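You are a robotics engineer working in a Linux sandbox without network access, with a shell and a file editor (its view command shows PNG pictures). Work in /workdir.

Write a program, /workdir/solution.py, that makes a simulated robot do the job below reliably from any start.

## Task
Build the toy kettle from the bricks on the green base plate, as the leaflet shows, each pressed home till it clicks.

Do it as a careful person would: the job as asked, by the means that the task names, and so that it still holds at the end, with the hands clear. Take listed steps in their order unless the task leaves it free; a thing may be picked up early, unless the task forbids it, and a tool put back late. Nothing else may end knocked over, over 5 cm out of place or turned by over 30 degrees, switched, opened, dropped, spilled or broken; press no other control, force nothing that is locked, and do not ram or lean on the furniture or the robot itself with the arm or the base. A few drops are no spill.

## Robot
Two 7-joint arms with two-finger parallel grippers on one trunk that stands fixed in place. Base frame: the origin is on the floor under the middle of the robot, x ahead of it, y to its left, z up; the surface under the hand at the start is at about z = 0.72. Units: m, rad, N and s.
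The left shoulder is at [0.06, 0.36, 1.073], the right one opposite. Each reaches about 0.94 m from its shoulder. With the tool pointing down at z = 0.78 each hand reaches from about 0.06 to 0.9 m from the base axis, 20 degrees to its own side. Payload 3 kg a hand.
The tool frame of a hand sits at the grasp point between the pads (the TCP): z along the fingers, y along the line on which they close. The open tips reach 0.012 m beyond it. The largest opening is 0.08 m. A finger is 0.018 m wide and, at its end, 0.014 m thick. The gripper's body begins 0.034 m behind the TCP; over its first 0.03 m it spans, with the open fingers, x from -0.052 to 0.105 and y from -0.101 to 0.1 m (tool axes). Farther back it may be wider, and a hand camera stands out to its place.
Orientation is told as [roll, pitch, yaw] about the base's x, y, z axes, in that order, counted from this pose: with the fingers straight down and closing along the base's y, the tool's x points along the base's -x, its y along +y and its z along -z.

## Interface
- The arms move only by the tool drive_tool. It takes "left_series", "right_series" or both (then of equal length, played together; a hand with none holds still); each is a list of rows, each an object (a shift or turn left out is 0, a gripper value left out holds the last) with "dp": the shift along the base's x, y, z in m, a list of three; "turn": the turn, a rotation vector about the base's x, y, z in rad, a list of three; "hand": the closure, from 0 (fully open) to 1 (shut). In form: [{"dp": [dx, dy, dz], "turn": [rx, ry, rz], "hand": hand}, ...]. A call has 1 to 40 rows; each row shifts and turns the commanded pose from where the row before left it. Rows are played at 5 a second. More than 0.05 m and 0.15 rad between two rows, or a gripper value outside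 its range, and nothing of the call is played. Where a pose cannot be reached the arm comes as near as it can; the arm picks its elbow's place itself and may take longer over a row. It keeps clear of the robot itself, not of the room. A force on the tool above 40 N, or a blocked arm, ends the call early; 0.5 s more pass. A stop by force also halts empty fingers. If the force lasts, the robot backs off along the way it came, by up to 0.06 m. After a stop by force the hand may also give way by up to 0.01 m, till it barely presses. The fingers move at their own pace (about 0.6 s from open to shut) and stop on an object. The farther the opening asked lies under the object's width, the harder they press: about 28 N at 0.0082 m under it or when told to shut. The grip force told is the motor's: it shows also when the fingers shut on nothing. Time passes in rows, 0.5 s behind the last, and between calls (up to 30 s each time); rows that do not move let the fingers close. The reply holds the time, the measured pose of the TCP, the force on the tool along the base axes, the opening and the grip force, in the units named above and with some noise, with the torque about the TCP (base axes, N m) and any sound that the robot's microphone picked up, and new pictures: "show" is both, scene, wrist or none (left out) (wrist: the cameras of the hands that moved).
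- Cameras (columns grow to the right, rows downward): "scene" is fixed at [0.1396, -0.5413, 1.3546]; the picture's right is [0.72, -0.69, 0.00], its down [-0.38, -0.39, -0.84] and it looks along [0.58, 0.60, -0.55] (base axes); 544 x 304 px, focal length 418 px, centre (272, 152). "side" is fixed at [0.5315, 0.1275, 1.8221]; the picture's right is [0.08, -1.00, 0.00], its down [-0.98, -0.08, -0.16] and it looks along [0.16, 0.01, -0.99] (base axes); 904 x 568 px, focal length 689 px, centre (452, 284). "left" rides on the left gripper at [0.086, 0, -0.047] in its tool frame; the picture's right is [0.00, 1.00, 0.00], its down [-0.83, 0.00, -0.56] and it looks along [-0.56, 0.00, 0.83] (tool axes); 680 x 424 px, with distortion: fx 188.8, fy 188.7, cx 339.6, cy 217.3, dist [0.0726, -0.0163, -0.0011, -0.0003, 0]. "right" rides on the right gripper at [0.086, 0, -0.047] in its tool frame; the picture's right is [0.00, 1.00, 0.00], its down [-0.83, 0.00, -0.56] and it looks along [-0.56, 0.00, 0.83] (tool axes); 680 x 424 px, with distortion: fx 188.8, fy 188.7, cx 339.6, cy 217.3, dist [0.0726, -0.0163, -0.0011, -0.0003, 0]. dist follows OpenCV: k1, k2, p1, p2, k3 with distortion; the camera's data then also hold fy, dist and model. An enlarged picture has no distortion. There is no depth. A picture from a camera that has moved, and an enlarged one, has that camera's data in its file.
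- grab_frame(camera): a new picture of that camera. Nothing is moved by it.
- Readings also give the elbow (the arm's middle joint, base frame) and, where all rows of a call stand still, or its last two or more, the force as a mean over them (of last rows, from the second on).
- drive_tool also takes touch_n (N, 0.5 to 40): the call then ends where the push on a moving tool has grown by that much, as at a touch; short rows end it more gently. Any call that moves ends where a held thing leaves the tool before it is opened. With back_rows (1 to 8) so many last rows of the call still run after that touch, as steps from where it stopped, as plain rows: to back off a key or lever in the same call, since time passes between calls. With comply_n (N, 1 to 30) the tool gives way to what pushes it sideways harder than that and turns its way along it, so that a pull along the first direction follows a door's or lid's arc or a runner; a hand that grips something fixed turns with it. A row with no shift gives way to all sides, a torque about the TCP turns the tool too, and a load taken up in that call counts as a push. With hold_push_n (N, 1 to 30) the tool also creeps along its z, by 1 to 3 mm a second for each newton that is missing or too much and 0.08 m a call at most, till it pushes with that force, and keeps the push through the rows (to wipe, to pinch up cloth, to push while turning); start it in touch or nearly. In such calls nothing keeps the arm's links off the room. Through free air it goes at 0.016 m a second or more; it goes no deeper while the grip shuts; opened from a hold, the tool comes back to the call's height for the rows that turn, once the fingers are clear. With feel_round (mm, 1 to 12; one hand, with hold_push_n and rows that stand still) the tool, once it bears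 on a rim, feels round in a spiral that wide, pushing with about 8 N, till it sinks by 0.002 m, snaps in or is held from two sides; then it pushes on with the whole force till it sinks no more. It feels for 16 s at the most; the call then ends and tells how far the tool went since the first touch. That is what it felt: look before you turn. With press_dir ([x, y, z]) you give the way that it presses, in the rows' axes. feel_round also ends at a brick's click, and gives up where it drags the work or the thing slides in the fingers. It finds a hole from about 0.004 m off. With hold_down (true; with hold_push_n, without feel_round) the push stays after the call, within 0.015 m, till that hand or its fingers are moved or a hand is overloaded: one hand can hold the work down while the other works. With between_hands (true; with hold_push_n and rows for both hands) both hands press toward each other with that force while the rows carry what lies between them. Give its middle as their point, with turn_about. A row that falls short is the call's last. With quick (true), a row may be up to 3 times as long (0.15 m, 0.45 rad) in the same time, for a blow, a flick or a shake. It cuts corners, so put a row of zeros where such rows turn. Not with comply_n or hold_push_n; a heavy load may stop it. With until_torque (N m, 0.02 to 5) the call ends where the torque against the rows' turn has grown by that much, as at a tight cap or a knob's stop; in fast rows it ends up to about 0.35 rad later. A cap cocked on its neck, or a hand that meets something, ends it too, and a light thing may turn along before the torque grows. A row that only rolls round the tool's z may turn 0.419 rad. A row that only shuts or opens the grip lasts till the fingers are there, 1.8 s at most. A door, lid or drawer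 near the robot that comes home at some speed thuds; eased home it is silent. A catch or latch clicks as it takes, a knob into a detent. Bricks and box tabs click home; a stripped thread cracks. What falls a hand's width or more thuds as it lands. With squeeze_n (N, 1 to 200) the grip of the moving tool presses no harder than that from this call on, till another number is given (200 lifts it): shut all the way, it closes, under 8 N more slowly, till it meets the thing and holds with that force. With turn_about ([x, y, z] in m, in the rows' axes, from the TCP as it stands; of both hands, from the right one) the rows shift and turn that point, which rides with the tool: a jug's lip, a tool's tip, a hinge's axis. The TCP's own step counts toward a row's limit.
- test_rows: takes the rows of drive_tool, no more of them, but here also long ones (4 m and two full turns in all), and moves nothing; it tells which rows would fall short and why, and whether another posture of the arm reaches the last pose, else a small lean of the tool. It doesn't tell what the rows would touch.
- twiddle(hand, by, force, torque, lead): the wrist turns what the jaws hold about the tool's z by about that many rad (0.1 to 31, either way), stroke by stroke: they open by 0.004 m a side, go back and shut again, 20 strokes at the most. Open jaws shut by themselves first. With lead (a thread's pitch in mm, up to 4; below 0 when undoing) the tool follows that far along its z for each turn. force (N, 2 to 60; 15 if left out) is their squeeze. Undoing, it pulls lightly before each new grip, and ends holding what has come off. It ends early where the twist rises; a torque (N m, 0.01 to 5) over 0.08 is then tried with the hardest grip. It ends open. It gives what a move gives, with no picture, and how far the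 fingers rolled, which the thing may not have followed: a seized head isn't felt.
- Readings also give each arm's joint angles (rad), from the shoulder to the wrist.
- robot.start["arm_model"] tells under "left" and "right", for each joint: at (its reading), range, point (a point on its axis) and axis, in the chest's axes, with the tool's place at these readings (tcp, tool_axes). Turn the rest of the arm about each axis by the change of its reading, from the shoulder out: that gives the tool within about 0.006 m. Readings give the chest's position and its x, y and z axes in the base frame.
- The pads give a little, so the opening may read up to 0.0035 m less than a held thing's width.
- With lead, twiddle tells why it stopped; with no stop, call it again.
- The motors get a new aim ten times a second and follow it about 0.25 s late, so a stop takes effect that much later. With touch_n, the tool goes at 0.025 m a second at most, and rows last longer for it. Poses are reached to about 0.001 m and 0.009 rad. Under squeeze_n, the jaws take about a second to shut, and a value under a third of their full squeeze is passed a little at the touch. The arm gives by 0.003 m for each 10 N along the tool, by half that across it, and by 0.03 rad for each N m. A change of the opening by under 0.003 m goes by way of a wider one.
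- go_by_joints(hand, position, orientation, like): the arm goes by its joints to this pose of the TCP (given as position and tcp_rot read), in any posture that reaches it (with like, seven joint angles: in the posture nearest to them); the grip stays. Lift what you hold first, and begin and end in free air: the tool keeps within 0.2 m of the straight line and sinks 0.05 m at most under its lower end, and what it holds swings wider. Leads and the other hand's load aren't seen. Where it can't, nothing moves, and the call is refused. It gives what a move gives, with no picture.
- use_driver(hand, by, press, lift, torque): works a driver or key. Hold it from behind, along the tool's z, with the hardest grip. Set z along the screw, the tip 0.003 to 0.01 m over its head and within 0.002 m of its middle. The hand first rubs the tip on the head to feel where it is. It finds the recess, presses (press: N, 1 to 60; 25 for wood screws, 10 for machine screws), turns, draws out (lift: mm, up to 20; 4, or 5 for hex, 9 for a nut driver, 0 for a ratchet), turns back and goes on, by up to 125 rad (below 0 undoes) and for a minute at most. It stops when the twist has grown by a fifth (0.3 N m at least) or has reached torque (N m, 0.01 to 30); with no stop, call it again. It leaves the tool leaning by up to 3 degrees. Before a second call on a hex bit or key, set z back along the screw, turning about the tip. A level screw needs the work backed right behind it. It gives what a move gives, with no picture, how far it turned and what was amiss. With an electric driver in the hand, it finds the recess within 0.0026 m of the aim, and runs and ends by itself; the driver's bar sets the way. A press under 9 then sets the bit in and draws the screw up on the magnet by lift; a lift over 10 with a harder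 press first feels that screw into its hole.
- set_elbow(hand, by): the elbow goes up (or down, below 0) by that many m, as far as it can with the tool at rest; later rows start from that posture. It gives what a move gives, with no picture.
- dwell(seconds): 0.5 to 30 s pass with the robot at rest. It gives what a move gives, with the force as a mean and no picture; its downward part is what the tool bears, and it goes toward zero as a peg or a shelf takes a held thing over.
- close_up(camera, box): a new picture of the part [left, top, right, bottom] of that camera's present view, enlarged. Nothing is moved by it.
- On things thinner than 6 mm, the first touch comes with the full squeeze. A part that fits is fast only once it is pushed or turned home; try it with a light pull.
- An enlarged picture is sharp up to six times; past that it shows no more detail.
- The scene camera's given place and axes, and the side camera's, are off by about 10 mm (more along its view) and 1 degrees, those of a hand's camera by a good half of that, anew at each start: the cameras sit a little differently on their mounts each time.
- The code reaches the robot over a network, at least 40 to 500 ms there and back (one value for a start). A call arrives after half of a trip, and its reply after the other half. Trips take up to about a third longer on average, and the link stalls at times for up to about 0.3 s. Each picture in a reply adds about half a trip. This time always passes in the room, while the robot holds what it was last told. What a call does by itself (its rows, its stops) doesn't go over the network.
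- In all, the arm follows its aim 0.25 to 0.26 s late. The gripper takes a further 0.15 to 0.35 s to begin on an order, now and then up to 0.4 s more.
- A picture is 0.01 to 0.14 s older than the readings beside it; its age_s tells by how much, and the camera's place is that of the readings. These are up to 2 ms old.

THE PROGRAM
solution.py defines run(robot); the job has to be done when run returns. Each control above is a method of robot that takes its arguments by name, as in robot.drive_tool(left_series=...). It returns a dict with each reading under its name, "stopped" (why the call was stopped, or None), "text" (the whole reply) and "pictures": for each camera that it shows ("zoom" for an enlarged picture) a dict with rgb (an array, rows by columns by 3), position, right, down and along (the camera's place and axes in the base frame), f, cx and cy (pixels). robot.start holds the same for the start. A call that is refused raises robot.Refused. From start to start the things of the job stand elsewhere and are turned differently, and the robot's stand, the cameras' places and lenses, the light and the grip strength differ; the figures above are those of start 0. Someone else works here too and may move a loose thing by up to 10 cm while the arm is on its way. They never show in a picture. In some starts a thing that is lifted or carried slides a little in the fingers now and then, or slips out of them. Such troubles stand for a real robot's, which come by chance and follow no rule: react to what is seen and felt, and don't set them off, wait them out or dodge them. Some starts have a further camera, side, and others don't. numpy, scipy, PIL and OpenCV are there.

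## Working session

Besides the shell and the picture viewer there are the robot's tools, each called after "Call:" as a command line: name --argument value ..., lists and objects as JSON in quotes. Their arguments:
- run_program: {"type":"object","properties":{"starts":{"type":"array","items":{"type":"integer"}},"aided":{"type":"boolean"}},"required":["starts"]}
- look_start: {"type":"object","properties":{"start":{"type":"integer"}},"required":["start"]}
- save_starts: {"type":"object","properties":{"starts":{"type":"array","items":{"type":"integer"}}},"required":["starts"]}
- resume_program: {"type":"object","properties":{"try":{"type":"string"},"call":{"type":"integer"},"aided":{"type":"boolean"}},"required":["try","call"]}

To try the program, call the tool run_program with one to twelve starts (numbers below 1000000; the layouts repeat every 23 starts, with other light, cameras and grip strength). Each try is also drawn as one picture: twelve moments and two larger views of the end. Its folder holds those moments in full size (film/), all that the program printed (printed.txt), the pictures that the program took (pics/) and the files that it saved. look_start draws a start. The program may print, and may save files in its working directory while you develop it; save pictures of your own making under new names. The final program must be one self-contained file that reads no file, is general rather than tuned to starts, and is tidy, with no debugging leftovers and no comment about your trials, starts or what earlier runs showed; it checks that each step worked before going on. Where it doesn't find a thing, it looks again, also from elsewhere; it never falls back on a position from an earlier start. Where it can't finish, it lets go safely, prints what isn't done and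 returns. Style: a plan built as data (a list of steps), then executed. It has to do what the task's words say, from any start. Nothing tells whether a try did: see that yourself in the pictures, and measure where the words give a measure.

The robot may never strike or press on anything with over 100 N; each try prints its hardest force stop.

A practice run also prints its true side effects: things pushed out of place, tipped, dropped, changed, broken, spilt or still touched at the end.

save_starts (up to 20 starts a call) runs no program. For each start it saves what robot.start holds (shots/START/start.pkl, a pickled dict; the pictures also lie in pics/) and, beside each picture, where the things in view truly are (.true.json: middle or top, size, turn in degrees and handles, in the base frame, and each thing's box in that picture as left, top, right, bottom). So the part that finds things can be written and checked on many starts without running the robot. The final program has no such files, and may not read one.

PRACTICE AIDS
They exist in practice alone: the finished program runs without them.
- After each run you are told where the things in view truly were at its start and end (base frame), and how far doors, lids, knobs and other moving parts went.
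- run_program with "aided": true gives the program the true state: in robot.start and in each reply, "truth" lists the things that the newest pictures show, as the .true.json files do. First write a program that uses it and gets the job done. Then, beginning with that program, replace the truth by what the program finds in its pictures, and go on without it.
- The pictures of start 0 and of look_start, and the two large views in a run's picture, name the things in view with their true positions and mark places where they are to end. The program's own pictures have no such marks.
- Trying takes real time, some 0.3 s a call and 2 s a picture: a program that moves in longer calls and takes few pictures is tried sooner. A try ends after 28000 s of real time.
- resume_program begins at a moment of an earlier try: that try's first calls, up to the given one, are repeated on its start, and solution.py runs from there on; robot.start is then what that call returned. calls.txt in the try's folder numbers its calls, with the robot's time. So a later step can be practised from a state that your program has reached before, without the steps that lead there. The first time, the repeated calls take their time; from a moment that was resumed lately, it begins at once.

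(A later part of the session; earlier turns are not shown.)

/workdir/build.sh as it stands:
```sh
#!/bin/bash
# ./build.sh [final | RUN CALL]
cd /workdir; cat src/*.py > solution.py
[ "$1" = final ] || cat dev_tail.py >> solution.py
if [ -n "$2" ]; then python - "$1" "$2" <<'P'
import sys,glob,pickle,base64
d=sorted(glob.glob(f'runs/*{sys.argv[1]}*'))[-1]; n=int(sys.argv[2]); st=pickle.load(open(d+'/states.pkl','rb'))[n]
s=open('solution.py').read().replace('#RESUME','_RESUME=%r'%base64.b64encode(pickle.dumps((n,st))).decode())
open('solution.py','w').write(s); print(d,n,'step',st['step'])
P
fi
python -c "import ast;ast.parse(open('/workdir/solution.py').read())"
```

Call:
run_program --starts '[110,111,112,113,115,116,117,118,119,120,121,122]'

```text
start 110: the program ran to its end; ended at 204 s after 121 calls; force stops 0; side effects: none; picture: runs/032_start110/film.png
truly, at the start (base frame, m): green base plate middle [0.746, 0.114, 0.725], turned -92.0 degrees; red two-by-six brick middle [0.787, -0.251, 0.732], turned -57.0 degrees; red two-by-eight brick middle [0.768, 0.336, 0.732], turned -88.0 degrees; white two-by-two brick middle [0.786, -0.054, 0.732], turned 101.0 degrees; red two-by-two sloped brick middle [0.921, 0.403, 0.732], turned -77.0 degrees; red two-by-two sloped brick middle [0.867, 0.252, 0.732], turned 118.0 degrees; red two-by-two sloped brick middle [0.838, 0.319, 0.732], turned -72.0 degrees; yellow two-by-two building plate middle [0.743, -0.136, 0.725], turned -71.0 degrees; blue one-by-two brick middle [0.673, 0.371, 0.732], turned 103.0 degrees; blue one-by-two brick middle [0.702, 0.444, 0.732], turned 128.0 degrees; blue two-by-four arch brick middle [0.63, -0.087, 0.732], turned -72.0 degrees; yellow two-by-two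 building plate middle [0.654, 0.312, 0.725], turned 109.0 degrees
truly, at the end (base frame, m): green base plate middle [0.746, 0.114, 0.725], turned -92.0 degrees; red two-by-six brick middle [0.643, 0.032, 0.732], turned -68.0 degrees; red two-by-eight brick middle [0.768, 0.336, 0.732], turned -88.0 degrees; white two-by-two brick middle [0.738, -0.014, 0.732], turned 134.0 degrees; red two-by-two sloped brick middle [0.81, 0.44, 0.732], turned -91.0 degrees; red two-by-two sloped brick middle [0.81, 0.24, 0.732], turned 89.0 degrees; red two-by-two sloped brick middle [0.838, 0.319, 0.732], turned -72.0 degrees; yellow two-by-two building plate middle [0.702, -0.06, 0.725], turned -68.0 degrees; blue one-by-two brick middle [0.673, 0.371, 0.732], turned 103.0 degrees; blue one-by-two brick middle [0.702, 0.444, 0.732], turned 128.0 degrees; blue two-by-four arch brick middle [0.63, -0.087, 0.732], turned -72.0 degrees; yellow two-by-two building plate middle [0.654, 0.312, 0.725], turned 109.0 degrees; toy car middle [1.16, 0.442, 0.751], turned -65.0 degrees; toy kettle leaflet middle [1.039, 0.136, 0.853], turned -89.0 degrees
Setback while trying to bring the parts and the plate within reach: the red two-by-six brick is not where it was
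Setback while trying to bring the parts and the plate within reach: the hand met something on its way
Setback while trying to bring the parts and the plate within reach: the hand met something on its way
Setback while trying to bring the parts and the plate within reach: the hand met something on its way
Setback while trying to bring the parts and the plate within reach: the hand met something on its way
Setback while trying to bring the parts and the plate within reach: the hand met something on its way
Setback while trying to bring the parts and the plate within reach: the hand met something on its way
Setback while trying to bring the parts and the plate within reach: the hand met something on its way
Not done: bring the parts and the plate within reach; set the red two-by-six brick at column 2; set the red two-by-eight brick at column 2; set the white two-by-two brick at column 4; set the red sloped brick at column 2; set the red sloped brick at column 6; set the yellow two-by-two plate at column 4; set the red sloped brick at column 8; set the blue one-by-two brick at column 3; set the blue one-by-two brick at column 6; set the yellow two-by-two plate at column 9; set the blue arch brick at column 3; slide the model back to where the plate lay; take the hands away

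start 111: the program ran to its end; ended at 700 s after 354 calls; force stops 1, the hardest at 40 N; side effects: none; picture: runs/032_start111/film.png
truly, at the start (base frame, m): green base plate middle [0.777, 0.09, 0.725], turned -60.0 degrees; red two-by-six brick middle [0.759, -0.288, 0.732], turned -71.0 degrees; red two-by-eight brick middle [0.753, 0.306, 0.732], turned -87.0 degrees; white two-by-two brick middle [0.864, -0.116, 0.732], turned 86.0 degrees; red two-by-two sloped brick middle [0.938, 0.415, 0.732], turned -89.0 degrees; red two-by-two sloped brick middle [0.816, 0.229, 0.732], turned 89.0 degrees; red two-by-two sloped brick middle [0.82, 0.359, 0.732], turned -70.0 degrees; yellow two-by-two building plate middle [0.692, -0.038, 0.725], turned -75.0 degrees; blue one-by-two brick middle [0.698, 0.343, 0.732], turned 80.0 degrees; blue one-by-two brick middle [0.634, 0.351, 0.732], turned 68.0 degrees; blue two-by-four arch brick middle [0.768, -0.091, 0.732], turned -103.0 degrees; yellow two-by-two building plate middle [0.623, 0.282, 0.725], turned 89.0 degrees
truly, at the end (base frame, m): green base plate middle [0.777, 0.088, 0.725], turned -58.0 degrees; red two-by-six brick middle [0.768, 0.102, 0.738], turned -58.0 degrees; red two-by-eight brick middle [0.777, 0.088, 0.757], turned -58.0 degrees; white two-by-two brick middle [0.768, 0.102, 0.777], turned 122.0 degrees; red two-by-two sloped brick middle [0.802, 0.048, 0.776], turned 122.0 degrees; red two-by-two sloped brick middle [0.752, 0.129, 0.776], turned 122.0 degrees; red two-by-two sloped brick middle [0.785, 0.075, 0.777], turned -58.0 degrees; yellow two-by-two building plate middle [0.768, 0.102, 0.789], turned -58.0 degrees; blue one-by-two brick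 middle [0.781, 0.082, 0.796], turned 32.0 degrees; blue one-by-two brick middle [0.756, 0.122, 0.796], turned 32.0 degrees; blue two-by-four arch brick middle [0.768, 0.102, 0.815], turned 122.0 degrees; yellow two-by-two building plate middle [0.81, 0.034, 0.789], turned 122.0 degrees
Setback while trying to bring the parts and the plate within reach: the blue arch brick is not where it was
The kettle is built.

start 112: the program ran to its end; ended at 648 s after 386 calls; force stops 0; side effects: none; picture: runs/032_start112/film.png
truly, at the start (base frame, m): green base plate middle [0.769, 0.037, 0.725], turned -100.0 degrees; red two-by-six brick middle [0.811, -0.263, 0.732], turned -80.0 degrees; red two-by-eight brick middle [0.758, 0.354, 0.732], turned -74.0 degrees; white two-by-two brick middle [0.791, -0.113, 0.732], turned 109.0 degrees; red two-by-two sloped brick middle [0.935, 0.303, 0.732], turned -107.0 degrees; red two-by-two sloped brick middle [0.753, 0.229, 0.732], turned 62.0 degrees; red two-by-two sloped brick middle [0.879, 0.308, 0.732], turned -61.0 degrees; yellow two-by-two building plate middle [0.686, -0.15, 0.725], turned -85.0 degrees; blue one-by-two brick middle [0.693, 0.371, 0.732], turned 116.0 degrees; blue one-by-two brick middle [0.704, 0.457, 0.732], turned 98.0 degrees; blue two-by-four arch brick middle [0.634, -0.048, 0.732], turned -78.0 degrees; yellow two-by-two building plate middle [0.669, 0.224, 0.725], turned 73.0 degrees
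truly, at the end (base frame, m): green base plate middle [0.77, 0.037, 0.725], turned -99.0 degrees; red two-by-six brick middle [0.772, 0.053, 0.738], turned -99.0 degrees; red two-by-eight brick middle [0.77, 0.037, 0.757], turned -99.0 degrees; white two-by-two brick middle [0.772, 0.053, 0.776], turned 81.0 degrees; red two-by-two sloped brick middle [0.767, 0.021, 0.777], turned -99.0 degrees; red two-by-two sloped brick middle [0.777, 0.084, 0.776], turned 81.0 degrees; red two-by-two sloped brick middle [0.762, -0.01, 0.776], turned 81.0 degrees; yellow two-by-two building plate middle [0.772, 0.053, 0.789], turned -99.0 degrees; blue one-by-two brick middle [0.768, 0.029, 0.796], turned -9.0 degrees; blue one-by-two brick middle [0.776, 0.076, 0.796], turned -10.0 degrees; blue two-by-four arch brick middle [0.772, 0.053, 0.815], turned -99.0 degrees; yellow two-by-two building plate middle [0.759, -0.026, 0.789], turned -9.0 degrees
The kettle is built.

start 113: the program ran to its end; ended at 591 s after 344 calls; force stops 1, the hardest at 40 N; side effects: none; picture: runs/032_start113/film.png
truly, at the start (base frame, m): green base plate middle [0.781, 0.106, 0.725], turned -84.0 degrees; red two-by-six brick middle [0.768, -0.275, 0.732], turned -95.0 degrees; red two-by-eight brick middle [0.755, 0.423, 0.732], turned -114.0 degrees; white two-by-two brick middle [0.864, -0.116, 0.732], turned 106.0 degrees; red two-by-two sloped brick middle [0.856, 0.454, 0.732], turned -97.0 degrees; red two-by-two sloped brick middle [0.828, 0.24, 0.732], turned 101.0 degrees; red two-by-two sloped brick middle [0.734, 0.238, 0.732], turned -80.0 degrees; yellow two-by-two building plate middle [0.638, -0.034, 0.725], turned -87.0 degrees; blue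 one-by-two brick middle [0.771, 0.3, 0.732], turned 78.0 degrees; blue one-by-two brick middle [0.616, 0.314, 0.732], turned 106.0 degrees; blue two-by-four arch brick middle [0.746, -0.125, 0.732], turned -107.0 degrees; yellow two-by-two building plate middle [0.677, 0.226, 0.725], turned 130.0 degrees
truly, at the end (base frame, m): green base plate middle [0.758, 0.125, 0.725], turned -84.0 degrees; red two-by-six brick middle [0.757, 0.141, 0.738], turned -84.0 degrees; red two-by-eight brick middle [0.758, 0.125, 0.757], turned -84.0 degrees; white two-by-two brick middle [0.757, 0.141, 0.777], turned 6.0 degrees; red two-by-two sloped brick middle [0.763, 0.077, 0.777], turned 96.0 degrees; red two-by-two sloped brick middle [0.753, 0.173, 0.777], turned 96.0 degrees; red two-by-two sloped brick middle [0.76, 0.109, 0.777], turned -84.0 degrees; yellow two-by-two building plate middle [0.765, 0.061, 0.789], turned -84.0 degrees; blue one-by-two brick middle [0.754, 0.165, 0.796], turned 6.0 degrees; blue one-by-two brick middle [0.759, 0.117, 0.796], turned 6.0 degrees; blue two-by-four arch brick middle [0.757, 0.141, 0.815], turned -84.0 degrees; yellow two-by-two building plate middle [0.757, 0.141, 0.79], turned 96.0 degrees
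Setback while trying to bring the parts and the plate within reach: the red sloped brick is not where it was
The kettle is built.

start 115: the program ran to its end; ended at 602 s after 368 calls; force stops 1, the hardest at 40 N; side effects: none; picture: runs/032_start115/film.png
truly, at the start (base frame, m): green base plate middle [0.742, 0.093, 0.725], turned -98.0 degrees; red two-by-six brick middle [0.798, -0.287, 0.732], turned -96.0 degrees; red two-by-eight brick middle [0.769, 0.264, 0.732], turned -79.0 degrees; white two-by-two brick middle [0.856, -0.145, 0.732], turned 112.0 degrees; red two-by-two sloped brick middle [0.778, 0.471, 0.732], turned -94.0 degrees; red two-by-two sloped brick middle [0.855, 0.261, 0.732], turned 124.0 degrees; red two-by-two sloped brick middle [0.848, 0.336, 0.732], turned -83.0 degrees; yellow two-by-two building plate middle [0.792, -0.166, 0.725], turned -67.0 degrees; blue one-by-two brick middle [0.633, 0.334, 0.732], turned 84.0 degrees; blue one-by-two brick middle [0.614, 0.421, 0.732], turned 73.0 degrees; blue two-by-four arch brick middle [0.763, -0.081, 0.732], turned -54.0 degrees; yellow two-by-two building plate middle [0.679, 0.292, 0.725], turned 86.0 degrees
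truly, at the end (base frame, m): green base plate middle [0.744, 0.105, 0.725], turned -97.0 degrees; red two-by-six brick middle [0.746, 0.121, 0.738], turned -97.0 degrees; red two-by-eight brick middle [0.744, 0.105, 0.757], turned -97.0 degrees; white two-by-two brick middle [0.746, 0.121, 0.776], turned -7.0 degrees; red two-by-two sloped brick middle [0.737, 0.058, 0.776], turned 83.0 degrees; red two-by-two sloped brick middle [0.75, 0.153, 0.777], turned 83.0 degrees; red two-by-two sloped brick middle [0.742, 0.089, 0.776], turned -98.0 degrees; yellow two-by-two building plate middle [0.746, 0.121, 0.789], turned -97.0 degrees; blue one-by-two brick middle [0.743, 0.097, 0.796], turned -8.0 degrees; blue one-by-two brick middle [0.749, 0.145, 0.796], turned -8.0 degrees; blue two-by-four arch brick middle [0.745, 0.121, 0.815], turned -97.0 degrees; yellow two-by-two building plate middle [0.735, 0.042, 0.789], turned 83.0 degrees
The kettle is built.

start 116: the program ran to its end; ended at 626 s after 361 calls; force stops 1, the hardest at 40 N; side effects: none; picture: runs/032_start116/film.png
truly, at the start (base frame, m): green base plate middle [0.748, 0.081, 0.725], turned -125.0 degrees; red two-by-six brick middle [0.658, -0.236, 0.732], turned -56.0 degrees; red two-by-eight brick middle [0.743, 0.408, 0.732], turned -101.0 degrees; white two-by-two brick middle [0.744, -0.071, 0.732], turned 106.0 degrees; red two-by-two sloped brick middle [0.914, 0.39, 0.732], turned -57.0 degrees; red two-by-two sloped brick middle [0.814, 0.231, 0.732], turned 122.0 degrees; red two-by-two sloped brick middle [0.824, 0.397, 0.732], turned -103.0 degrees; yellow two-by-two building plate middle [0.708, -0.135, 0.725], turned -85.0 degrees;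 blue one-by-two brick middle [0.642, 0.373, 0.732], turned 97.0 degrees; blue one-by-two brick middle [0.687, 0.464, 0.732], turned 80.0 degrees; blue two-by-four arch brick middle [0.89, -0.079, 0.732], turned -78.0 degrees; yellow two-by-two building plate middle [0.666, 0.275, 0.725], turned 90.0 degrees
truly, at the end (base frame, m): green base plate middle [0.738, 0.079, 0.725], turned -124.0 degrees; red two-by-six brick middle [0.747, 0.092, 0.738], turned -124.0 degrees; red two-by-eight brick middle [0.738, 0.079, 0.757], turned -124.0 degrees; white two-by-two brick middle [0.747, 0.092, 0.776], turned 146.0 degrees; red two-by-two sloped brick middle [0.729, 0.066, 0.777], turned -124.0 degrees; red two-by-two sloped brick middle [0.765, 0.119, 0.777], turned 56.0 degrees; red two-by-two sloped brick middle [0.711, 0.039, 0.776], turned 56.0 degrees; yellow two-by-two building plate middle [0.747, 0.092, 0.789], turned -124.0 degrees; blue one-by-two brick middle [0.734, 0.072, 0.796], turned -34.0 degrees; blue one-by-two brick middle [0.76, 0.112, 0.796], turned -34.0 degrees; blue two-by-four arch brick middle [0.747, 0.092, 0.815], turned -124.0 degrees; yellow two-by-two building plate middle [0.703, 0.026, 0.789], turned 57.0 degrees
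The kettle is built.

start 117: the program ran to its end; ended at 617 s after 355 calls; force stops 0; side effects: none; picture: runs/032_start117/film.png
truly, at the start (base frame, m): green base plate middle [0.786, 0.051, 0.725], turned -89.0 degrees; red two-by-six brick middle [0.845, -0.194, 0.732], turned -66.0 degrees; red two-by-eight brick middle [0.755, 0.314, 0.732], turned -108.0 degrees; white two-by-two brick middle [0.773, -0.087, 0.732], turned 52.0 degrees; red two-by-two sloped brick middle [0.938, 0.323, 0.732], turned -77.0 degrees; red two-by-two sloped brick middle [0.739, 0.201, 0.732], turned 119.0 degrees; red two-by-two sloped brick middle [0.855, 0.34, 0.732], turned -92.0 degrees; yellow two-by-two building plate middle [0.654, -0.105, 0.725], turned -118.0 degrees; blue one-by-two brick middle [0.72, 0.428, 0.732], turned 60.0 degrees; blue one-by-two brick middle [0.644, 0.35, 0.732], turned 120.0 degrees; blue two-by-four arch brick middle [0.663, -0.013, 0.732], turned -97.0 degrees; yellow two-by-two building plate middle [0.659, 0.212, 0.725], turned 68.0 degrees
truly, at the end (base frame, m): green base plate middle [0.785, 0.051, 0.725], turned -89.0 degrees; red two-by-six brick middle [0.785, 0.067, 0.738], turned -89.0 degrees; red two-by-eight brick middle [0.785, 0.051, 0.757], turned -89.0 degrees; white two-by-two brick middle [0.785, 0.067, 0.777], turned 91.0 degrees; red two-by-two sloped brick middle [0.785, 0.035, 0.777], turned -89.0 degrees; red two-by-two sloped brick middle [0.784, 0.099, 0.776], turned 91.0 degrees; red two-by-two sloped brick middle [0.785, 0.003, 0.777], turned 91.0 degrees; yellow two-by-two building plate middle [0.785, 0.067, 0.789], turned -89.0 degrees; blue one-by-two brick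 middle [0.784, 0.091, 0.796], turned 1.0 degrees; blue one-by-two brick middle [0.785, 0.043, 0.796], turned 1.0 degrees; blue two-by-four arch brick middle [0.785, 0.067, 0.815], turned -89.0 degrees; yellow two-by-two building plate middle [0.785, -0.013, 0.789], turned 1.0 degrees
The kettle is built.

start 118: the program ran to its end; ended at 747 s after 381 calls; force stops 1, the hardest at 40 N; side effects: none; picture: runs/032_start118/film.png
truly, at the start (base frame, m): green base plate middle [0.784, 0.062, 0.725], turned -58.0 degrees; red two-by-six brick middle [0.7, -0.278, 0.732], turned -78.0 degrees; red two-by-eight brick middle [0.757, 0.39, 0.732], turned -112.0 degrees; white two-by-two brick middle [0.824, -0.114, 0.732], turned 72.0 degrees; red two-by-two sloped brick middle [0.888, 0.429, 0.732], turned -92.0 degrees; red two-by-two sloped brick middle [0.76, 0.192, 0.732], turned 112.0 degrees; red two-by-two sloped brick middle [0.859, 0.278, 0.732], turned -83.0 degrees; yellow two-by-two building plate middle [0.649, -0.037, 0.725], turned -104.0 degrees; blue one-by-two brick middle [0.646, 0.373, 0.732], turned 86.0 degrees; blue one-by-two brick middle [0.691, 0.462, 0.732], turned 108.0 degrees; blue two-by-four arch brick middle [0.759, -0.152, 0.732], turned -85.0 degrees; yellow two-by-two building plate middle [0.628, 0.166, 0.725], turned 106.0 degrees
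truly, at the end (base frame, m): green base plate middle [0.783, 0.06, 0.725], turned -59.0 degrees; red two-by-six brick middle [0.775, 0.074, 0.738], turned -59.0 degrees; red two-by-eight brick middle [0.783, 0.06, 0.757], turned -59.0 degrees; white two-by-two brick middle [0.774, 0.074, 0.777], turned 31.0 degrees; red two-by-two sloped brick middle [0.808, 0.019, 0.776], turned 121.0 degrees; red two-by-two sloped brick middle [0.758, 0.101, 0.776], turned 121.0 degrees; red two-by-two sloped brick middle [0.791, 0.046, 0.776], turned -59.0 degrees; yellow two-by-two building plate middle [0.816, 0.005, 0.789], turned -59.0 degrees; blue one-by-two brick middle [0.762, 0.094, 0.796], turned 31.0 degrees; blue one-by-two brick middle [0.787, 0.053, 0.796], turned 31.0 degrees; blue two-by-four arch brick middle [0.774, 0.074, 0.815], turned 121.0 degrees; yellow two-by-two building plate middle [0.774, 0.074, 0.789], turned 121.0 degrees
The kettle is built.

start 119: the program ran to its end; ended at 1765 s after 1081 calls; force stops 0; side effects: none; picture: runs/032_start119/film.png
truly, at the start (base frame, m): green base plate middle [0.75, 0.105, 0.725], turned -97.0 degrees; red two-by-six brick middle [0.676, -0.27, 0.732], turned -105.0 degrees; red two-by-eight brick middle [0.741, 0.415, 0.732], turned -96.0 degrees; white two-by-two brick middle [0.797, -0.081, 0.732], turned 111.0 degrees; red two-by-two sloped brick middle [0.886, 0.47, 0.732], turned -90.0 degrees; red two-by-two sloped brick middle [0.926, 0.299, 0.732], turned 84.0 degrees; red two-by-two sloped brick middle [0.767, 0.26, 0.732], turned -94.0 degrees; yellow two-by-two building plate middle [0.672, -0.021, 0.725], turned -58.0 degrees; blue one-by-two brick middle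 [0.76, 0.311, 0.732], turned 60.0 degrees; blue one-by-two brick middle [0.679, 0.393, 0.732], turned 98.0 degrees; blue two-by-four arch brick middle [0.851, -0.009, 0.732], turned -85.0 degrees; yellow two-by-two building plate middle [0.705, 0.289, 0.725], turned 83.0 degrees
truly, at the end (base frame, m): green base plate middle [0.751, 0.105, 0.725], turned -101.0 degrees; red two-by-six brick middle [0.754, 0.12, 0.738], turned -101.0 degrees; red two-by-eight brick middle [0.751, 0.105, 0.757], turned -101.0 degrees; white two-by-two brick middle [0.754, 0.12, 0.777], turned 169.0 degrees; red two-by-two sloped brick middle [0.741, 0.058, 0.777], turned 79.0 degrees; red two-by-two sloped brick middle [0.76, 0.152, 0.777], turned 79.0 degrees; red two-by-two sloped brick middle [0.748, 0.089, 0.777], turned -101.0 degrees; yellow two-by-two building plate middle [0.738, 0.042, 0.789], turned -11.0 degrees; blue one-by-two brick middle [0.759, 0.144, 0.796], turned -11.0 degrees; blue one-by-two brick middle [0.749, 0.097, 0.796], turned -11.0 degrees; blue two-by-four arch brick middle [0.754, 0.12, 0.815], turned -101.0 degrees; yellow two-by-two building plate middle [0.754, 0.12, 0.789], turned -11.0 degrees
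Setback while trying to bring the parts and the plate within reach: the red sloped brick is nowhere to be seen
Setback while trying to bring the parts and the plate within reach: the red sloped brick is nowhere to be seen
Setback while trying to bring the parts and the plate within reach: the red sloped brick is nowhere to be seen
Setback while trying to set the red sloped brick at column 8: the red sloped brick is not in its place
The kettle is built.

start 120: the program ran to its end; ended at 455 s after 284 calls; force stops 1, the hardest at 40 N; side effects: none; picture: runs/032_start120/film.png
truly, at the start (base frame, m): green base plate middle [0.818, 0.097, 0.725], turned -86.0 degrees; red two-by-six brick middle [0.671, -0.204, 0.732], turned -56.0 degrees; red two-by-eight brick middle [0.748, 0.36, 0.732], turned -76.0 degrees; white two-by-two brick middle [0.821, -0.144, 0.732], turned 102.0 degrees; red two-by-two sloped brick middle [0.927, 0.319, 0.732], turned -115.0 degrees; red two-by-two sloped brick middle [0.854, 0.297, 0.732], turned 109.0 degrees; red two-by-two sloped brick middle [0.845, 0.373, 0.732], turned -63.0 degrees; yellow two-by-two building plate middle [0.646, 0.004, 0.725], turned -105.0 degrees; blue one-by-two brick middle [0.694, 0.345, 0.732], turned 93.0 degrees; blue one-by-two brick middle [0.715, 0.483, 0.732], turned 80.0 degrees; blue two-by-four arch brick middle [0.711, -0.017, 0.732], turned -73.0 degrees; yellow two-by-two building plate middle [0.671, 0.19, 0.725], turned 122.0 degrees
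truly, at the end (base frame, m): green base plate middle [0.759, 0.12, 0.725], turned -85.0 degrees; red two-by-six brick middle [0.758, 0.136, 0.738], turned -85.0 degrees; red two-by-eight brick middle [0.759, 0.12, 0.757], turned -85.0 degrees; white two-by-two brick middle [0.758, 0.136, 0.777], turned 95.0 degrees; red two-by-two sloped brick middle [0.972, 0.39, 0.732], turned -105.0 degrees; red two-by-two sloped brick middle [0.755, 0.168, 0.776], turned 95.0 degrees; red two-by-two sloped brick middle [0.761, 0.104, 0.777], turned -85.0 degrees; yellow two-by-two building plate middle [0.646, 0.004, 0.725], turned -105.0 degrees; blue one-by-two brick middle [0.694, 0.345, 0.732], turned 93.0 degrees; blue one-by-two brick middle [0.715, 0.483, 0.732], turned 80.0 degrees; blue two-by-four arch brick middle [0.713, -0.046, 0.732], turned -68.0 degrees; yellow two-by-two building plate middle [0.758, 0.136, 0.789], turned 95.0 degrees
Setback while trying to bring the parts and the plate within reach: the red sloped brick is not where it was
Setback while trying to set the red sloped brick at column 8: the red sloped brick cannot be reached
Setback while trying to set the red sloped brick at column 8: the red sloped brick cannot be reached
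Setback while trying to set the red sloped brick at column 8: the red sloped brick cannot be reached
Setback while trying to set the red sloped brick at column 8: the red sloped brick cannot be reached
Setback while trying to set the red sloped brick at column 8: the red sloped brick cannot be reached
Setback while trying to set the red sloped brick at column 8: the red sloped brick cannot be reached
Setback while trying to set the red sloped brick at column 8: the red sloped brick cannot be reached
Setback while trying to set the red sloped brick at column 8: the red sloped brick cannot be reached
Not done: set the red sloped brick at column 8; set the blue one-by-two brick at column 3; set the blue one-by-two brick at column 6; set the yellow two-by-two plate at column 9; set the blue arch brick at column 3; slide the model back to where the plate lay; take the hands away

start 121: the program ran to its end; ended at 608 s after 362 calls; force stops 2, the hardest at 40 N; side effects: none; picture: runs/032_start121/film.png
truly, at the start (base frame, m): green base plate middle [0.808, 0.105, 0.725], turned -63.0 degrees; red two-by-six brick middle [0.763, -0.285, 0.732], turned -53.0 degrees; red two-by-eight brick middle [0.775, 0.331, 0.732], turned -91.0 degrees; white two-by-two brick middle [0.749, -0.136, 0.732], turned 115.0 degrees; red two-by-two sloped brick middle [0.88, 0.332, 0.732], turned -89.0 degrees; red two-by-two sloped brick middle [0.91, 0.262, 0.732], turned 90.0 degrees; red two-by-two sloped brick middle [0.724, 0.388, 0.732], turned -72.0 degrees; yellow two-by-two building plate middle [0.682, -0.128, 0.725], turned -83.0 degrees; blue one-by-two brick middle [0.686, 0.238, 0.732], turned 84.0 degrees; blue one-by-two brick middle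 [0.752, 0.459, 0.732], turned 110.0 degrees; blue two-by-four arch brick middle [0.724, -0.04, 0.732], turned -85.0 degrees; yellow two-by-two building plate middle [0.646, 0.305, 0.725], turned 76.0 degrees
truly, at the end (base frame, m): green base plate middle [0.808, 0.105, 0.725], turned -63.0 degrees; red two-by-six brick middle [0.801, 0.119, 0.738], turned -63.0 degrees; red two-by-eight brick middle [0.808, 0.105, 0.757], turned -63.0 degrees; white two-by-two brick middle [0.801, 0.119, 0.777], turned 117.0 degrees; red two-by-two sloped brick middle [0.815, 0.091, 0.776], turned -63.0 degrees; red two-by-two sloped brick middle [0.786, 0.147, 0.777], turned 117.0 degrees; red two-by-two sloped brick middle [0.83, 0.062, 0.776], turned 118.0 degrees; yellow two-by-two building plate middle [0.838, 0.048, 0.789], turned -62.0 degrees; blue one-by-two brick middle [0.79, 0.14, 0.796], turned 27.0 degrees; blue one-by-two brick middle [0.812, 0.098, 0.796], turned 27.0 degrees; blue two-by-four arch brick middle [0.801, 0.119, 0.815], turned -63.0 degrees; yellow two-by-two building plate middle [0.801, 0.119, 0.79], turned 27.0 degrees
The kettle is built.

start 122: the program ran to its end; ended at 719 s after 389 calls; force stops 1, the hardest at 40 N; side effects: none; picture: runs/032_start122/film.png
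truly, at the start (base frame, m): green base plate middle [0.732, 0.085, 0.725], turned -77.0 degrees; red two-by-six brick middle [0.774, -0.22, 0.732], turned -85.0 degrees; red two-by-eight brick middle [0.765, 0.283, 0.732], turned -98.0 degrees; white two-by-two brick middle [0.832, -0.106, 0.732], turned 72.0 degrees; red two-by-two sloped brick middle [0.848, 0.436, 0.732], turned -63.0 degrees; red two-by-two sloped brick middle [0.837, 0.254, 0.732], turned 73.0 degrees; red two-by-two sloped brick middle [0.735, 0.403, 0.732], turned -94.0 degrees; yellow two-by-two building plate middle [0.624, -0.106, 0.725], turned -115.0 degrees; blue one-by-two brick middle [0.66, 0.342, 0.732], turned 77.0 degrees; blue one-by-two brick middle [0.699, 0.464, 0.732], turned 100.0 degrees; blue two-by-four arch brick middle [0.757, -0.09, 0.732], turned -74.0 degrees; yellow two-by-two building plate middle [0.681, 0.265, 0.725], turned 74.0 degrees
truly, at the end (base frame, m): green base plate middle [0.784, 0.002, 0.725], turned -83.0 degrees; red two-by-six brick middle [0.782, 0.018, 0.738], turned -83.0 degrees; red two-by-eight brick middle [0.784, 0.002, 0.757], turned -83.0 degrees; white two-by-two brick middle [0.782, 0.018, 0.776], turned 97.0 degrees; red two-by-two sloped brick middle [0.786, -0.014, 0.776], turned -83.0 degrees; red two-by-two sloped brick middle [0.778, 0.05, 0.777], turned 97.0 degrees; red two-by-two sloped brick middle [0.79, -0.045, 0.777], turned 97.0 degrees; yellow two-by-two building plate middle [0.782, 0.018, 0.789], turned -83.0 degrees; blue one-by-two brick middle [0.779, 0.042, 0.796], turned 7.0 degrees; blue one-by-two brick middle [0.785, -0.006, 0.796], turned 7.0 degrees; blue two-by-four arch brick middle [0.782,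 0.018, 0.815], turned -83.0 degrees; yellow two-by-two building plate middle [0.792, -0.061, 0.789], turned 7.0 degrees
Setback while trying to set the red two-by-six brick at column 2: the model is not where it was
The kettle is built.
```

View /workdir/runs/032_start110/film.png

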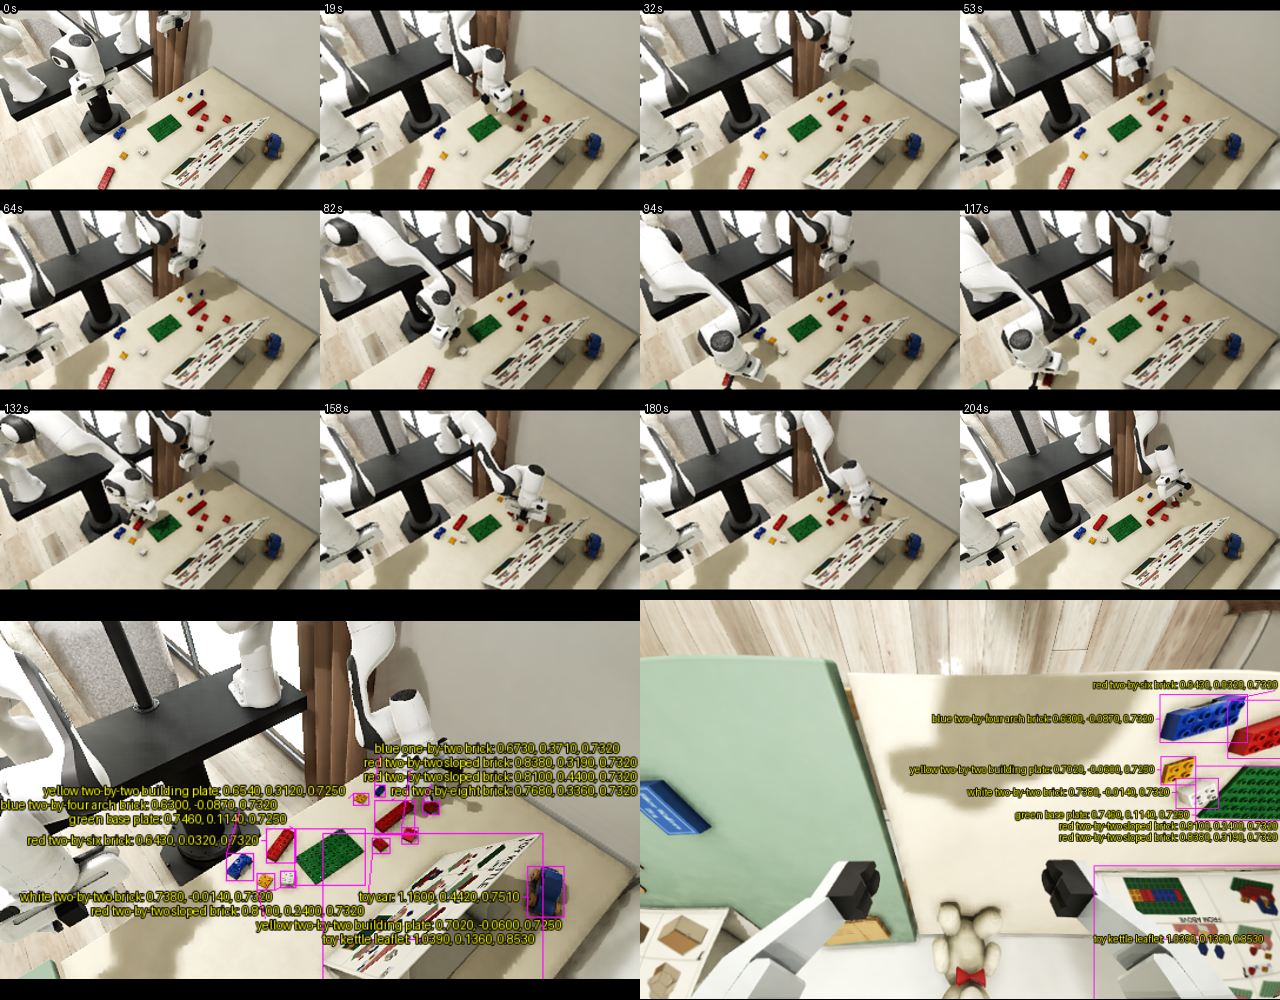

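```bash
cd /workdir; ls runs/032_start110 runs/032_start110/pics | head -30; tail -42 runs/032_start110/calls.txt
```

```text
runs/032_start110:
calls.txt
film
film.png
pics
printed.txt
solution.py

runs/032_start110/pics:
000_left.json
000_left.png
000_right.json
000_right.png
000_scene.json
000_scene.png
000_side.json
000_side.png
004_zoom.json
004_zoom.png
009_zoom.json
009_zoom.png
011_zoom.json
011_zoom.png
014_zoom.json
014_zoom.png
016_zoom.json
016_zoom.png
019_zoom.json
019_zoom.png
026_zoom.json
80 137.0 s close_up
81 138.5 s drive_tool
82 140.4 s drive_tool
83 141.6 s drive_tool
84 144.2 s drive_tool
85 144.2 s close_up
86 147.9 s drive_tool
87 149.2 s drive_tool
88 150.6 s drive_tool
89 150.6 s close_up
90 154.4 s drive_tool
91 157.6 s drive_tool
92 157.7 s close_up
93 159.4 s drive_tool
94 161.4 s drive_tool
95 162.7 s drive_tool
96 165.5 s drive_tool
97 165.6 s close_up
98 169.2 s drive_tool
99 170.5 s drive_tool
100 171.9 s drive_tool
101 171.9 s close_up
102 174.1 s drive_tool
103 175.5 s go_by_joints
104 179.8 s drive_tool
105 179.9 s close_up
106 181.6 s drive_tool
107 183.5 s drive_tool
108 184.9 s drive_tool
109 187.4 s drive_tool
110 188.3 s drive_tool
111 189.3 s drive_tool
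112 190.2 s drive_tool
113 191.0 s drive_tool
114 192.0 s drive_tool
115 192.8 s drive_tool
116 193.8 s drive_tool
117 194.8 s drive_tool
118 200.1 s drive_tool
119 201.5 s drive_tool
120 202.7 s drive_tool
121 204.0 s drive_tool
```

```bash
cd /workdir && cp solution.py tmp/final_v6.py && ./build.sh
```

```text
(no output)
```

Call:
run_program --starts '[110,120]'

```text
start 110: the program ran to its end; ended at 649 s after 392 calls; force stops 0; side effects: none; picture: runs/033_start110/film.png
truly, at the start (base frame, m): green base plate middle [0.746, 0.114, 0.725], turned -92.0 degrees; red two-by-six brick middle [0.787, -0.251, 0.732], turned -57.0 degrees; red two-by-eight brick middle [0.768, 0.336, 0.732], turned -88.0 degrees; white two-by-two brick middle [0.786, -0.054, 0.732], turned 101.0 degrees; red two-by-two sloped brick middle [0.921, 0.403, 0.732], turned -77.0 degrees; red two-by-two sloped brick middle [0.867, 0.252, 0.732], turned 118.0 degrees; red two-by-two sloped brick middle [0.838, 0.319, 0.732], turned -72.0 degrees; yellow two-by-two building plate middle [0.743, -0.136, 0.725], turned -71.0 degrees; blue one-by-two brick middle [0.673, 0.371, 0.732], turned 103.0 degrees; blue one-by-two brick middle [0.702, 0.444, 0.732], turned 128.0 degrees; blue two-by-four arch brick middle [0.63, -0.087, 0.732], turned -72.0 degrees; yellow two-by-two building plate middle [0.654, 0.312, 0.725], turned 109.0 degrees
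truly, at the end (base frame, m): green base plate middle [0.742, 0.119, 0.725], turned -90.0 degrees; red two-by-six brick middle [0.742, 0.135, 0.738], turned -90.0 degrees; red two-by-eight brick middle [0.742, 0.119, 0.757], turned -90.0 degrees; white two-by-two brick middle [0.742, 0.135, 0.777], turned -180.0 degrees; red two-by-two sloped brick middle [0.742, 0.103, 0.777], turned -90.0 degrees; red two-by-two sloped brick middle [0.742, 0.167, 0.777], turned 90.0 degrees; red two-by-two sloped brick middle [0.742, 0.071, 0.777], turned 90.0 degrees; yellow two-by-two building plate middle [0.742, 0.135, 0.789], turned -90.0 degrees; blue one-by-two brick middle [0.742, 0.159, 0.796], turned 0.0 degrees; blue one-by-two brick middle [0.742, 0.111, 0.796], turned 0.0 degrees; blue two-by-four arch brick middle [0.742, 0.135, 0.815], turned -90.0 degrees; yellow two-by-two building plate middle [0.743, 0.055, 0.789], turned 91.0 degrees
! bring the parts and the plate within reach: the hand met something on its way
The kettle is built.

start 120: the program ran to its end; ended at 679 s after 399 calls; force stops 1, the hardest at 40 N; side effects: none; picture: runs/033_start120/film.png
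truly, at the start (base frame, m): green base plate middle [0.818, 0.097, 0.725], turned -86.0 degrees; red two-by-six brick middle [0.671, -0.204, 0.732], turned -56.0 degrees; red two-by-eight brick middle [0.748, 0.36, 0.732], turned -76.0 degrees; white two-by-two brick middle [0.821, -0.144, 0.732], turned 102.0 degrees; red two-by-two sloped brick middle [0.927, 0.319, 0.732], turned -115.0 degrees; red two-by-two sloped brick middle [0.854, 0.297, 0.732], turned 109.0 degrees; red two-by-two sloped brick middle [0.845, 0.373, 0.732], turned -63.0 degrees; yellow two-by-two building plate middle [0.646, 0.004, 0.725], turned -105.0 degrees; blue one-by-two brick middle [0.694, 0.345, 0.732], turned 93.0 degrees; blue one-by-two brick middle [0.715, 0.483, 0.732], turned 80.0 degrees; blue two-by-four arch brick middle [0.711, -0.017, 0.732], turned -73.0 degrees; yellow two-by-two building plate middle [0.671, 0.19, 0.725], turned 122.0 degrees
truly, at the end (base frame, m): green base plate middle [0.817, 0.098, 0.725], turned -86.0 degrees; red two-by-six brick middle [0.816, 0.114, 0.738], turned -86.0 degrees; red two-by-eight brick middle [0.818, 0.098, 0.757], turned -86.0 degrees; white two-by-two brick middle [0.816, 0.114, 0.777], turned 94.0 degrees; red two-by-two sloped brick middle [0.821, 0.05, 0.777], turned 94.0 degrees; red two-by-two sloped brick middle [0.814, 0.146, 0.777], turned 94.0 degrees; red two-by-two sloped brick middle [0.819, 0.082, 0.776], turned -86.0 degrees; yellow two-by-two building plate middle [0.822, 0.034, 0.789], turned -86.0 degrees; blue one-by-two brick middle [0.818, 0.09, 0.796], turned 4.0 degrees; blue one-by-two brick middle [0.815, 0.138, 0.796], turned 4.0 degrees; blue two-by-four arch brick middle [0.816,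 0.114, 0.815], turned -86.0 degrees; yellow two-by-two building plate middle [0.816, 0.114, 0.789], turned 94.0 degrees
! set the blue one-by-two at column 3: the part slipped out of the fingers
The kettle is built.
```

```bash
cd /workdir && d=runs/033_start110; n=$(grep -n "met something" $d/log.txt | head -1 | cut -d: -f1); sed -n "$((n-22)),$((n+22))p" $d/log.txt | cut -c1-420
```

```text
 143.8 #89  . l 13 {'touch_n': 3.0} [809.9 249.4 737.1] err [-0.1   0.43  4.1 ] [-0.03 -0.22 -0.14] F [0.2, -0.7, 0.5] o31.0 el0.29/-0.34  stopped in row 13 (left hand): TOUCH; the commanded pose now lies on the row's line, as far along as the tool got
 145.1 #90  . l 2  [809.3 248.7 737.3] err [-0.6 -0.7  0.2] [0.06 0.   0.4 ] F [-0.3, -0.1, -0.1] o41.0 el0.29/-0.32 
 146.4 #91  . l 4  [810.  248.9 792.5] err [ 0.1 -0.5  0.4] [0.11 0.   0.4 ] F [0.4, 0.2, 0.3] o41.0 el0.28/-0.30 
 146.4 #91  inspect left .. 0.0350
 146.4 #92   look left v33 f493
 146.4 #92   -> [<red sloped bri [808.95 239.69 720.22] 91.7 q0.96>] 
 146.4 #92 search_fallen 0
 146.4 #92 search_fallen 1
 146.4 #92 SNAP 92 step 3
 146.4 #92 take left <red sloped bri [919.82 403.78 720.22] -76.3 q0.82> <grip c5.0 [ 0.    0.   16.94] sw[36. -0.  0.] y-90 o42>
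 148.7 #93  . l 5  [810.4 249.  880.5] err [ 0.5  -0.4   0.28] [ 0.    0.06 -0.13] F [-0.4, 0.2, -0.6] o41.0 el0.29/-0.27 
 148.7 #93  tuck_elbow
 150.2 #94   ->  0.12
 154.5 #95  . l 19  [919.8 403.3 792.2] err [-0.02 -0.48  0.04] [-0.    0.02 -0.08] F [-0.6, -0.8, -1.1] o41.0 el0.38/0.36 
 154.5 #95  inspect left .. 0.0350
 154.5 #96   look left v34 f540
 154.5 #96   -> [<red sloped bri [920.95 402.58 720.22] -76.6 q0.90>] 
 156.2 #97  . l 3  [919.7 402.9 764.7] err [-1.25  0.32  0.14] [-0.    0.02  0.24] F [-0.1, 0.2, 0.8] o41.0 el0.38/0.39 
 158.1 #98  . l 7 {'touch_n': 5.0} [921.1 402.9 737.1] err [ 0.15  0.32 -0.06] [-0.03  0.13 -0.1 ] F [0.6, -0.5, -0.3] o41.0 el0.38/0.52 
 159.5 #99  . l 2  [921.2 402.9 737.1] err [ 0.25  0.32 -0.06] [-0.03  0.13 -0.1 ] F [0.2, -0.1, -0.2] o30.9 el0.38/0.52 
 159.5 #99 lay left [810.   450.   720.22] -90.0
 162.7 #100  . l 10  [813.6 433.6 772.4] err [  3.28 -16.4    1.3 ] [ 0.09 -0.5   0.16] F [0.1, 0.3, 0.3] o30.9 el0.43/0.18  the left forearm leant on something, up to 50 N stopped in row 10 (left hand): the arm was blocked (forearm on something outside)
 162.7 #100 PRINT Setback while trying to bring the parts and the plate within reach: the hand met something on its way
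 162.7 #100 recover
 164.3 #101  . l 5  [813.4 432.8 827.6] err [-0.2 -0.8  0.2] [0. 0. 0.] F [0.0, -0.1, -0.1] o31.2 el0.44/0.23 
 164.3 #101  refind_model
 171.6 #102   . l 34  [659.9 388.8 940.1] err [-0.1  -1.2  -0.12] [-0.11  0.   -0.29] F [0.1, 0.7, -0.1] o31.2 el0.35/0.30 
 175.2 #103   . r 15  [710.7  42.5 874.8] err [ 0.39 -0.84 -1.9 ] [-0.11  0.   -0.05] F [-0.4, 0.6, 1.0] o41.3 el-0.18/0.09 
 175.2 #104   look right v35 f384
 175.2 #105   look right v36 f640
 175.2 #105   measure_model  []
 175.2 #105    PRINT model 0.95
 175.2 #105    ->  [745.94 113.27 720.22] -91.2
 175.2 #105   -> [ 0. -0.  0.] 
 175.2 #105  lay left [630.   420.   720.22] -45.0
 180.0 #106   . r 15  [ 659.7 -389.5  941.5] err [-0.3   0.5   1.28] [ 0.11  0.11 -0.  ] F [0.0, -0.8, -0.7] o41.3 el-0.30/0.12 
 186.0 #107   . l 27  [630.5 419.5 768.7] err [ 0.28 -0.72 -2.4 ] [-0.27 -0.32  0.28] F [-0.7, 0.0, -0.4] o31.2 el0.21/-0.10 
 186.0 #107   inspect left .. 0.0200
 186.0 #108    look left v37 f618
 186.0 #108    -> [] 
 190.0 #109   . l 13 {'touch_n': 3.0} [630.  419.6 736.9] err [-0.22 -0.62  3.8 ] [ 0.05  0.08 -0.15] F [0.5, -0.1, 0.9] o31.2 el0.19/-0.21  stopped in row 13 (left hand): TOUCH; the commanded pose now lies on the row's line, as far along as the tool got
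 191.3 #110   . l 2  [630.1 419.6 736.9] err [0.1 0.  0. ] [0. 0. 0.] F [-0.5, 1.1, 0.0] o41.0 el0.19/-0.21 
 192.7 #111   . l 4  [630.2 420.8 791.4] err [ 0.2  1.2 -0.5] [0. 0. 0.] F [-0.1, -0.6, 0.7] o41.0 el0.23/-0.01 
 192.7 #111   inspect left .. 0.0350
 192.7 #112    look left v38 f536
```

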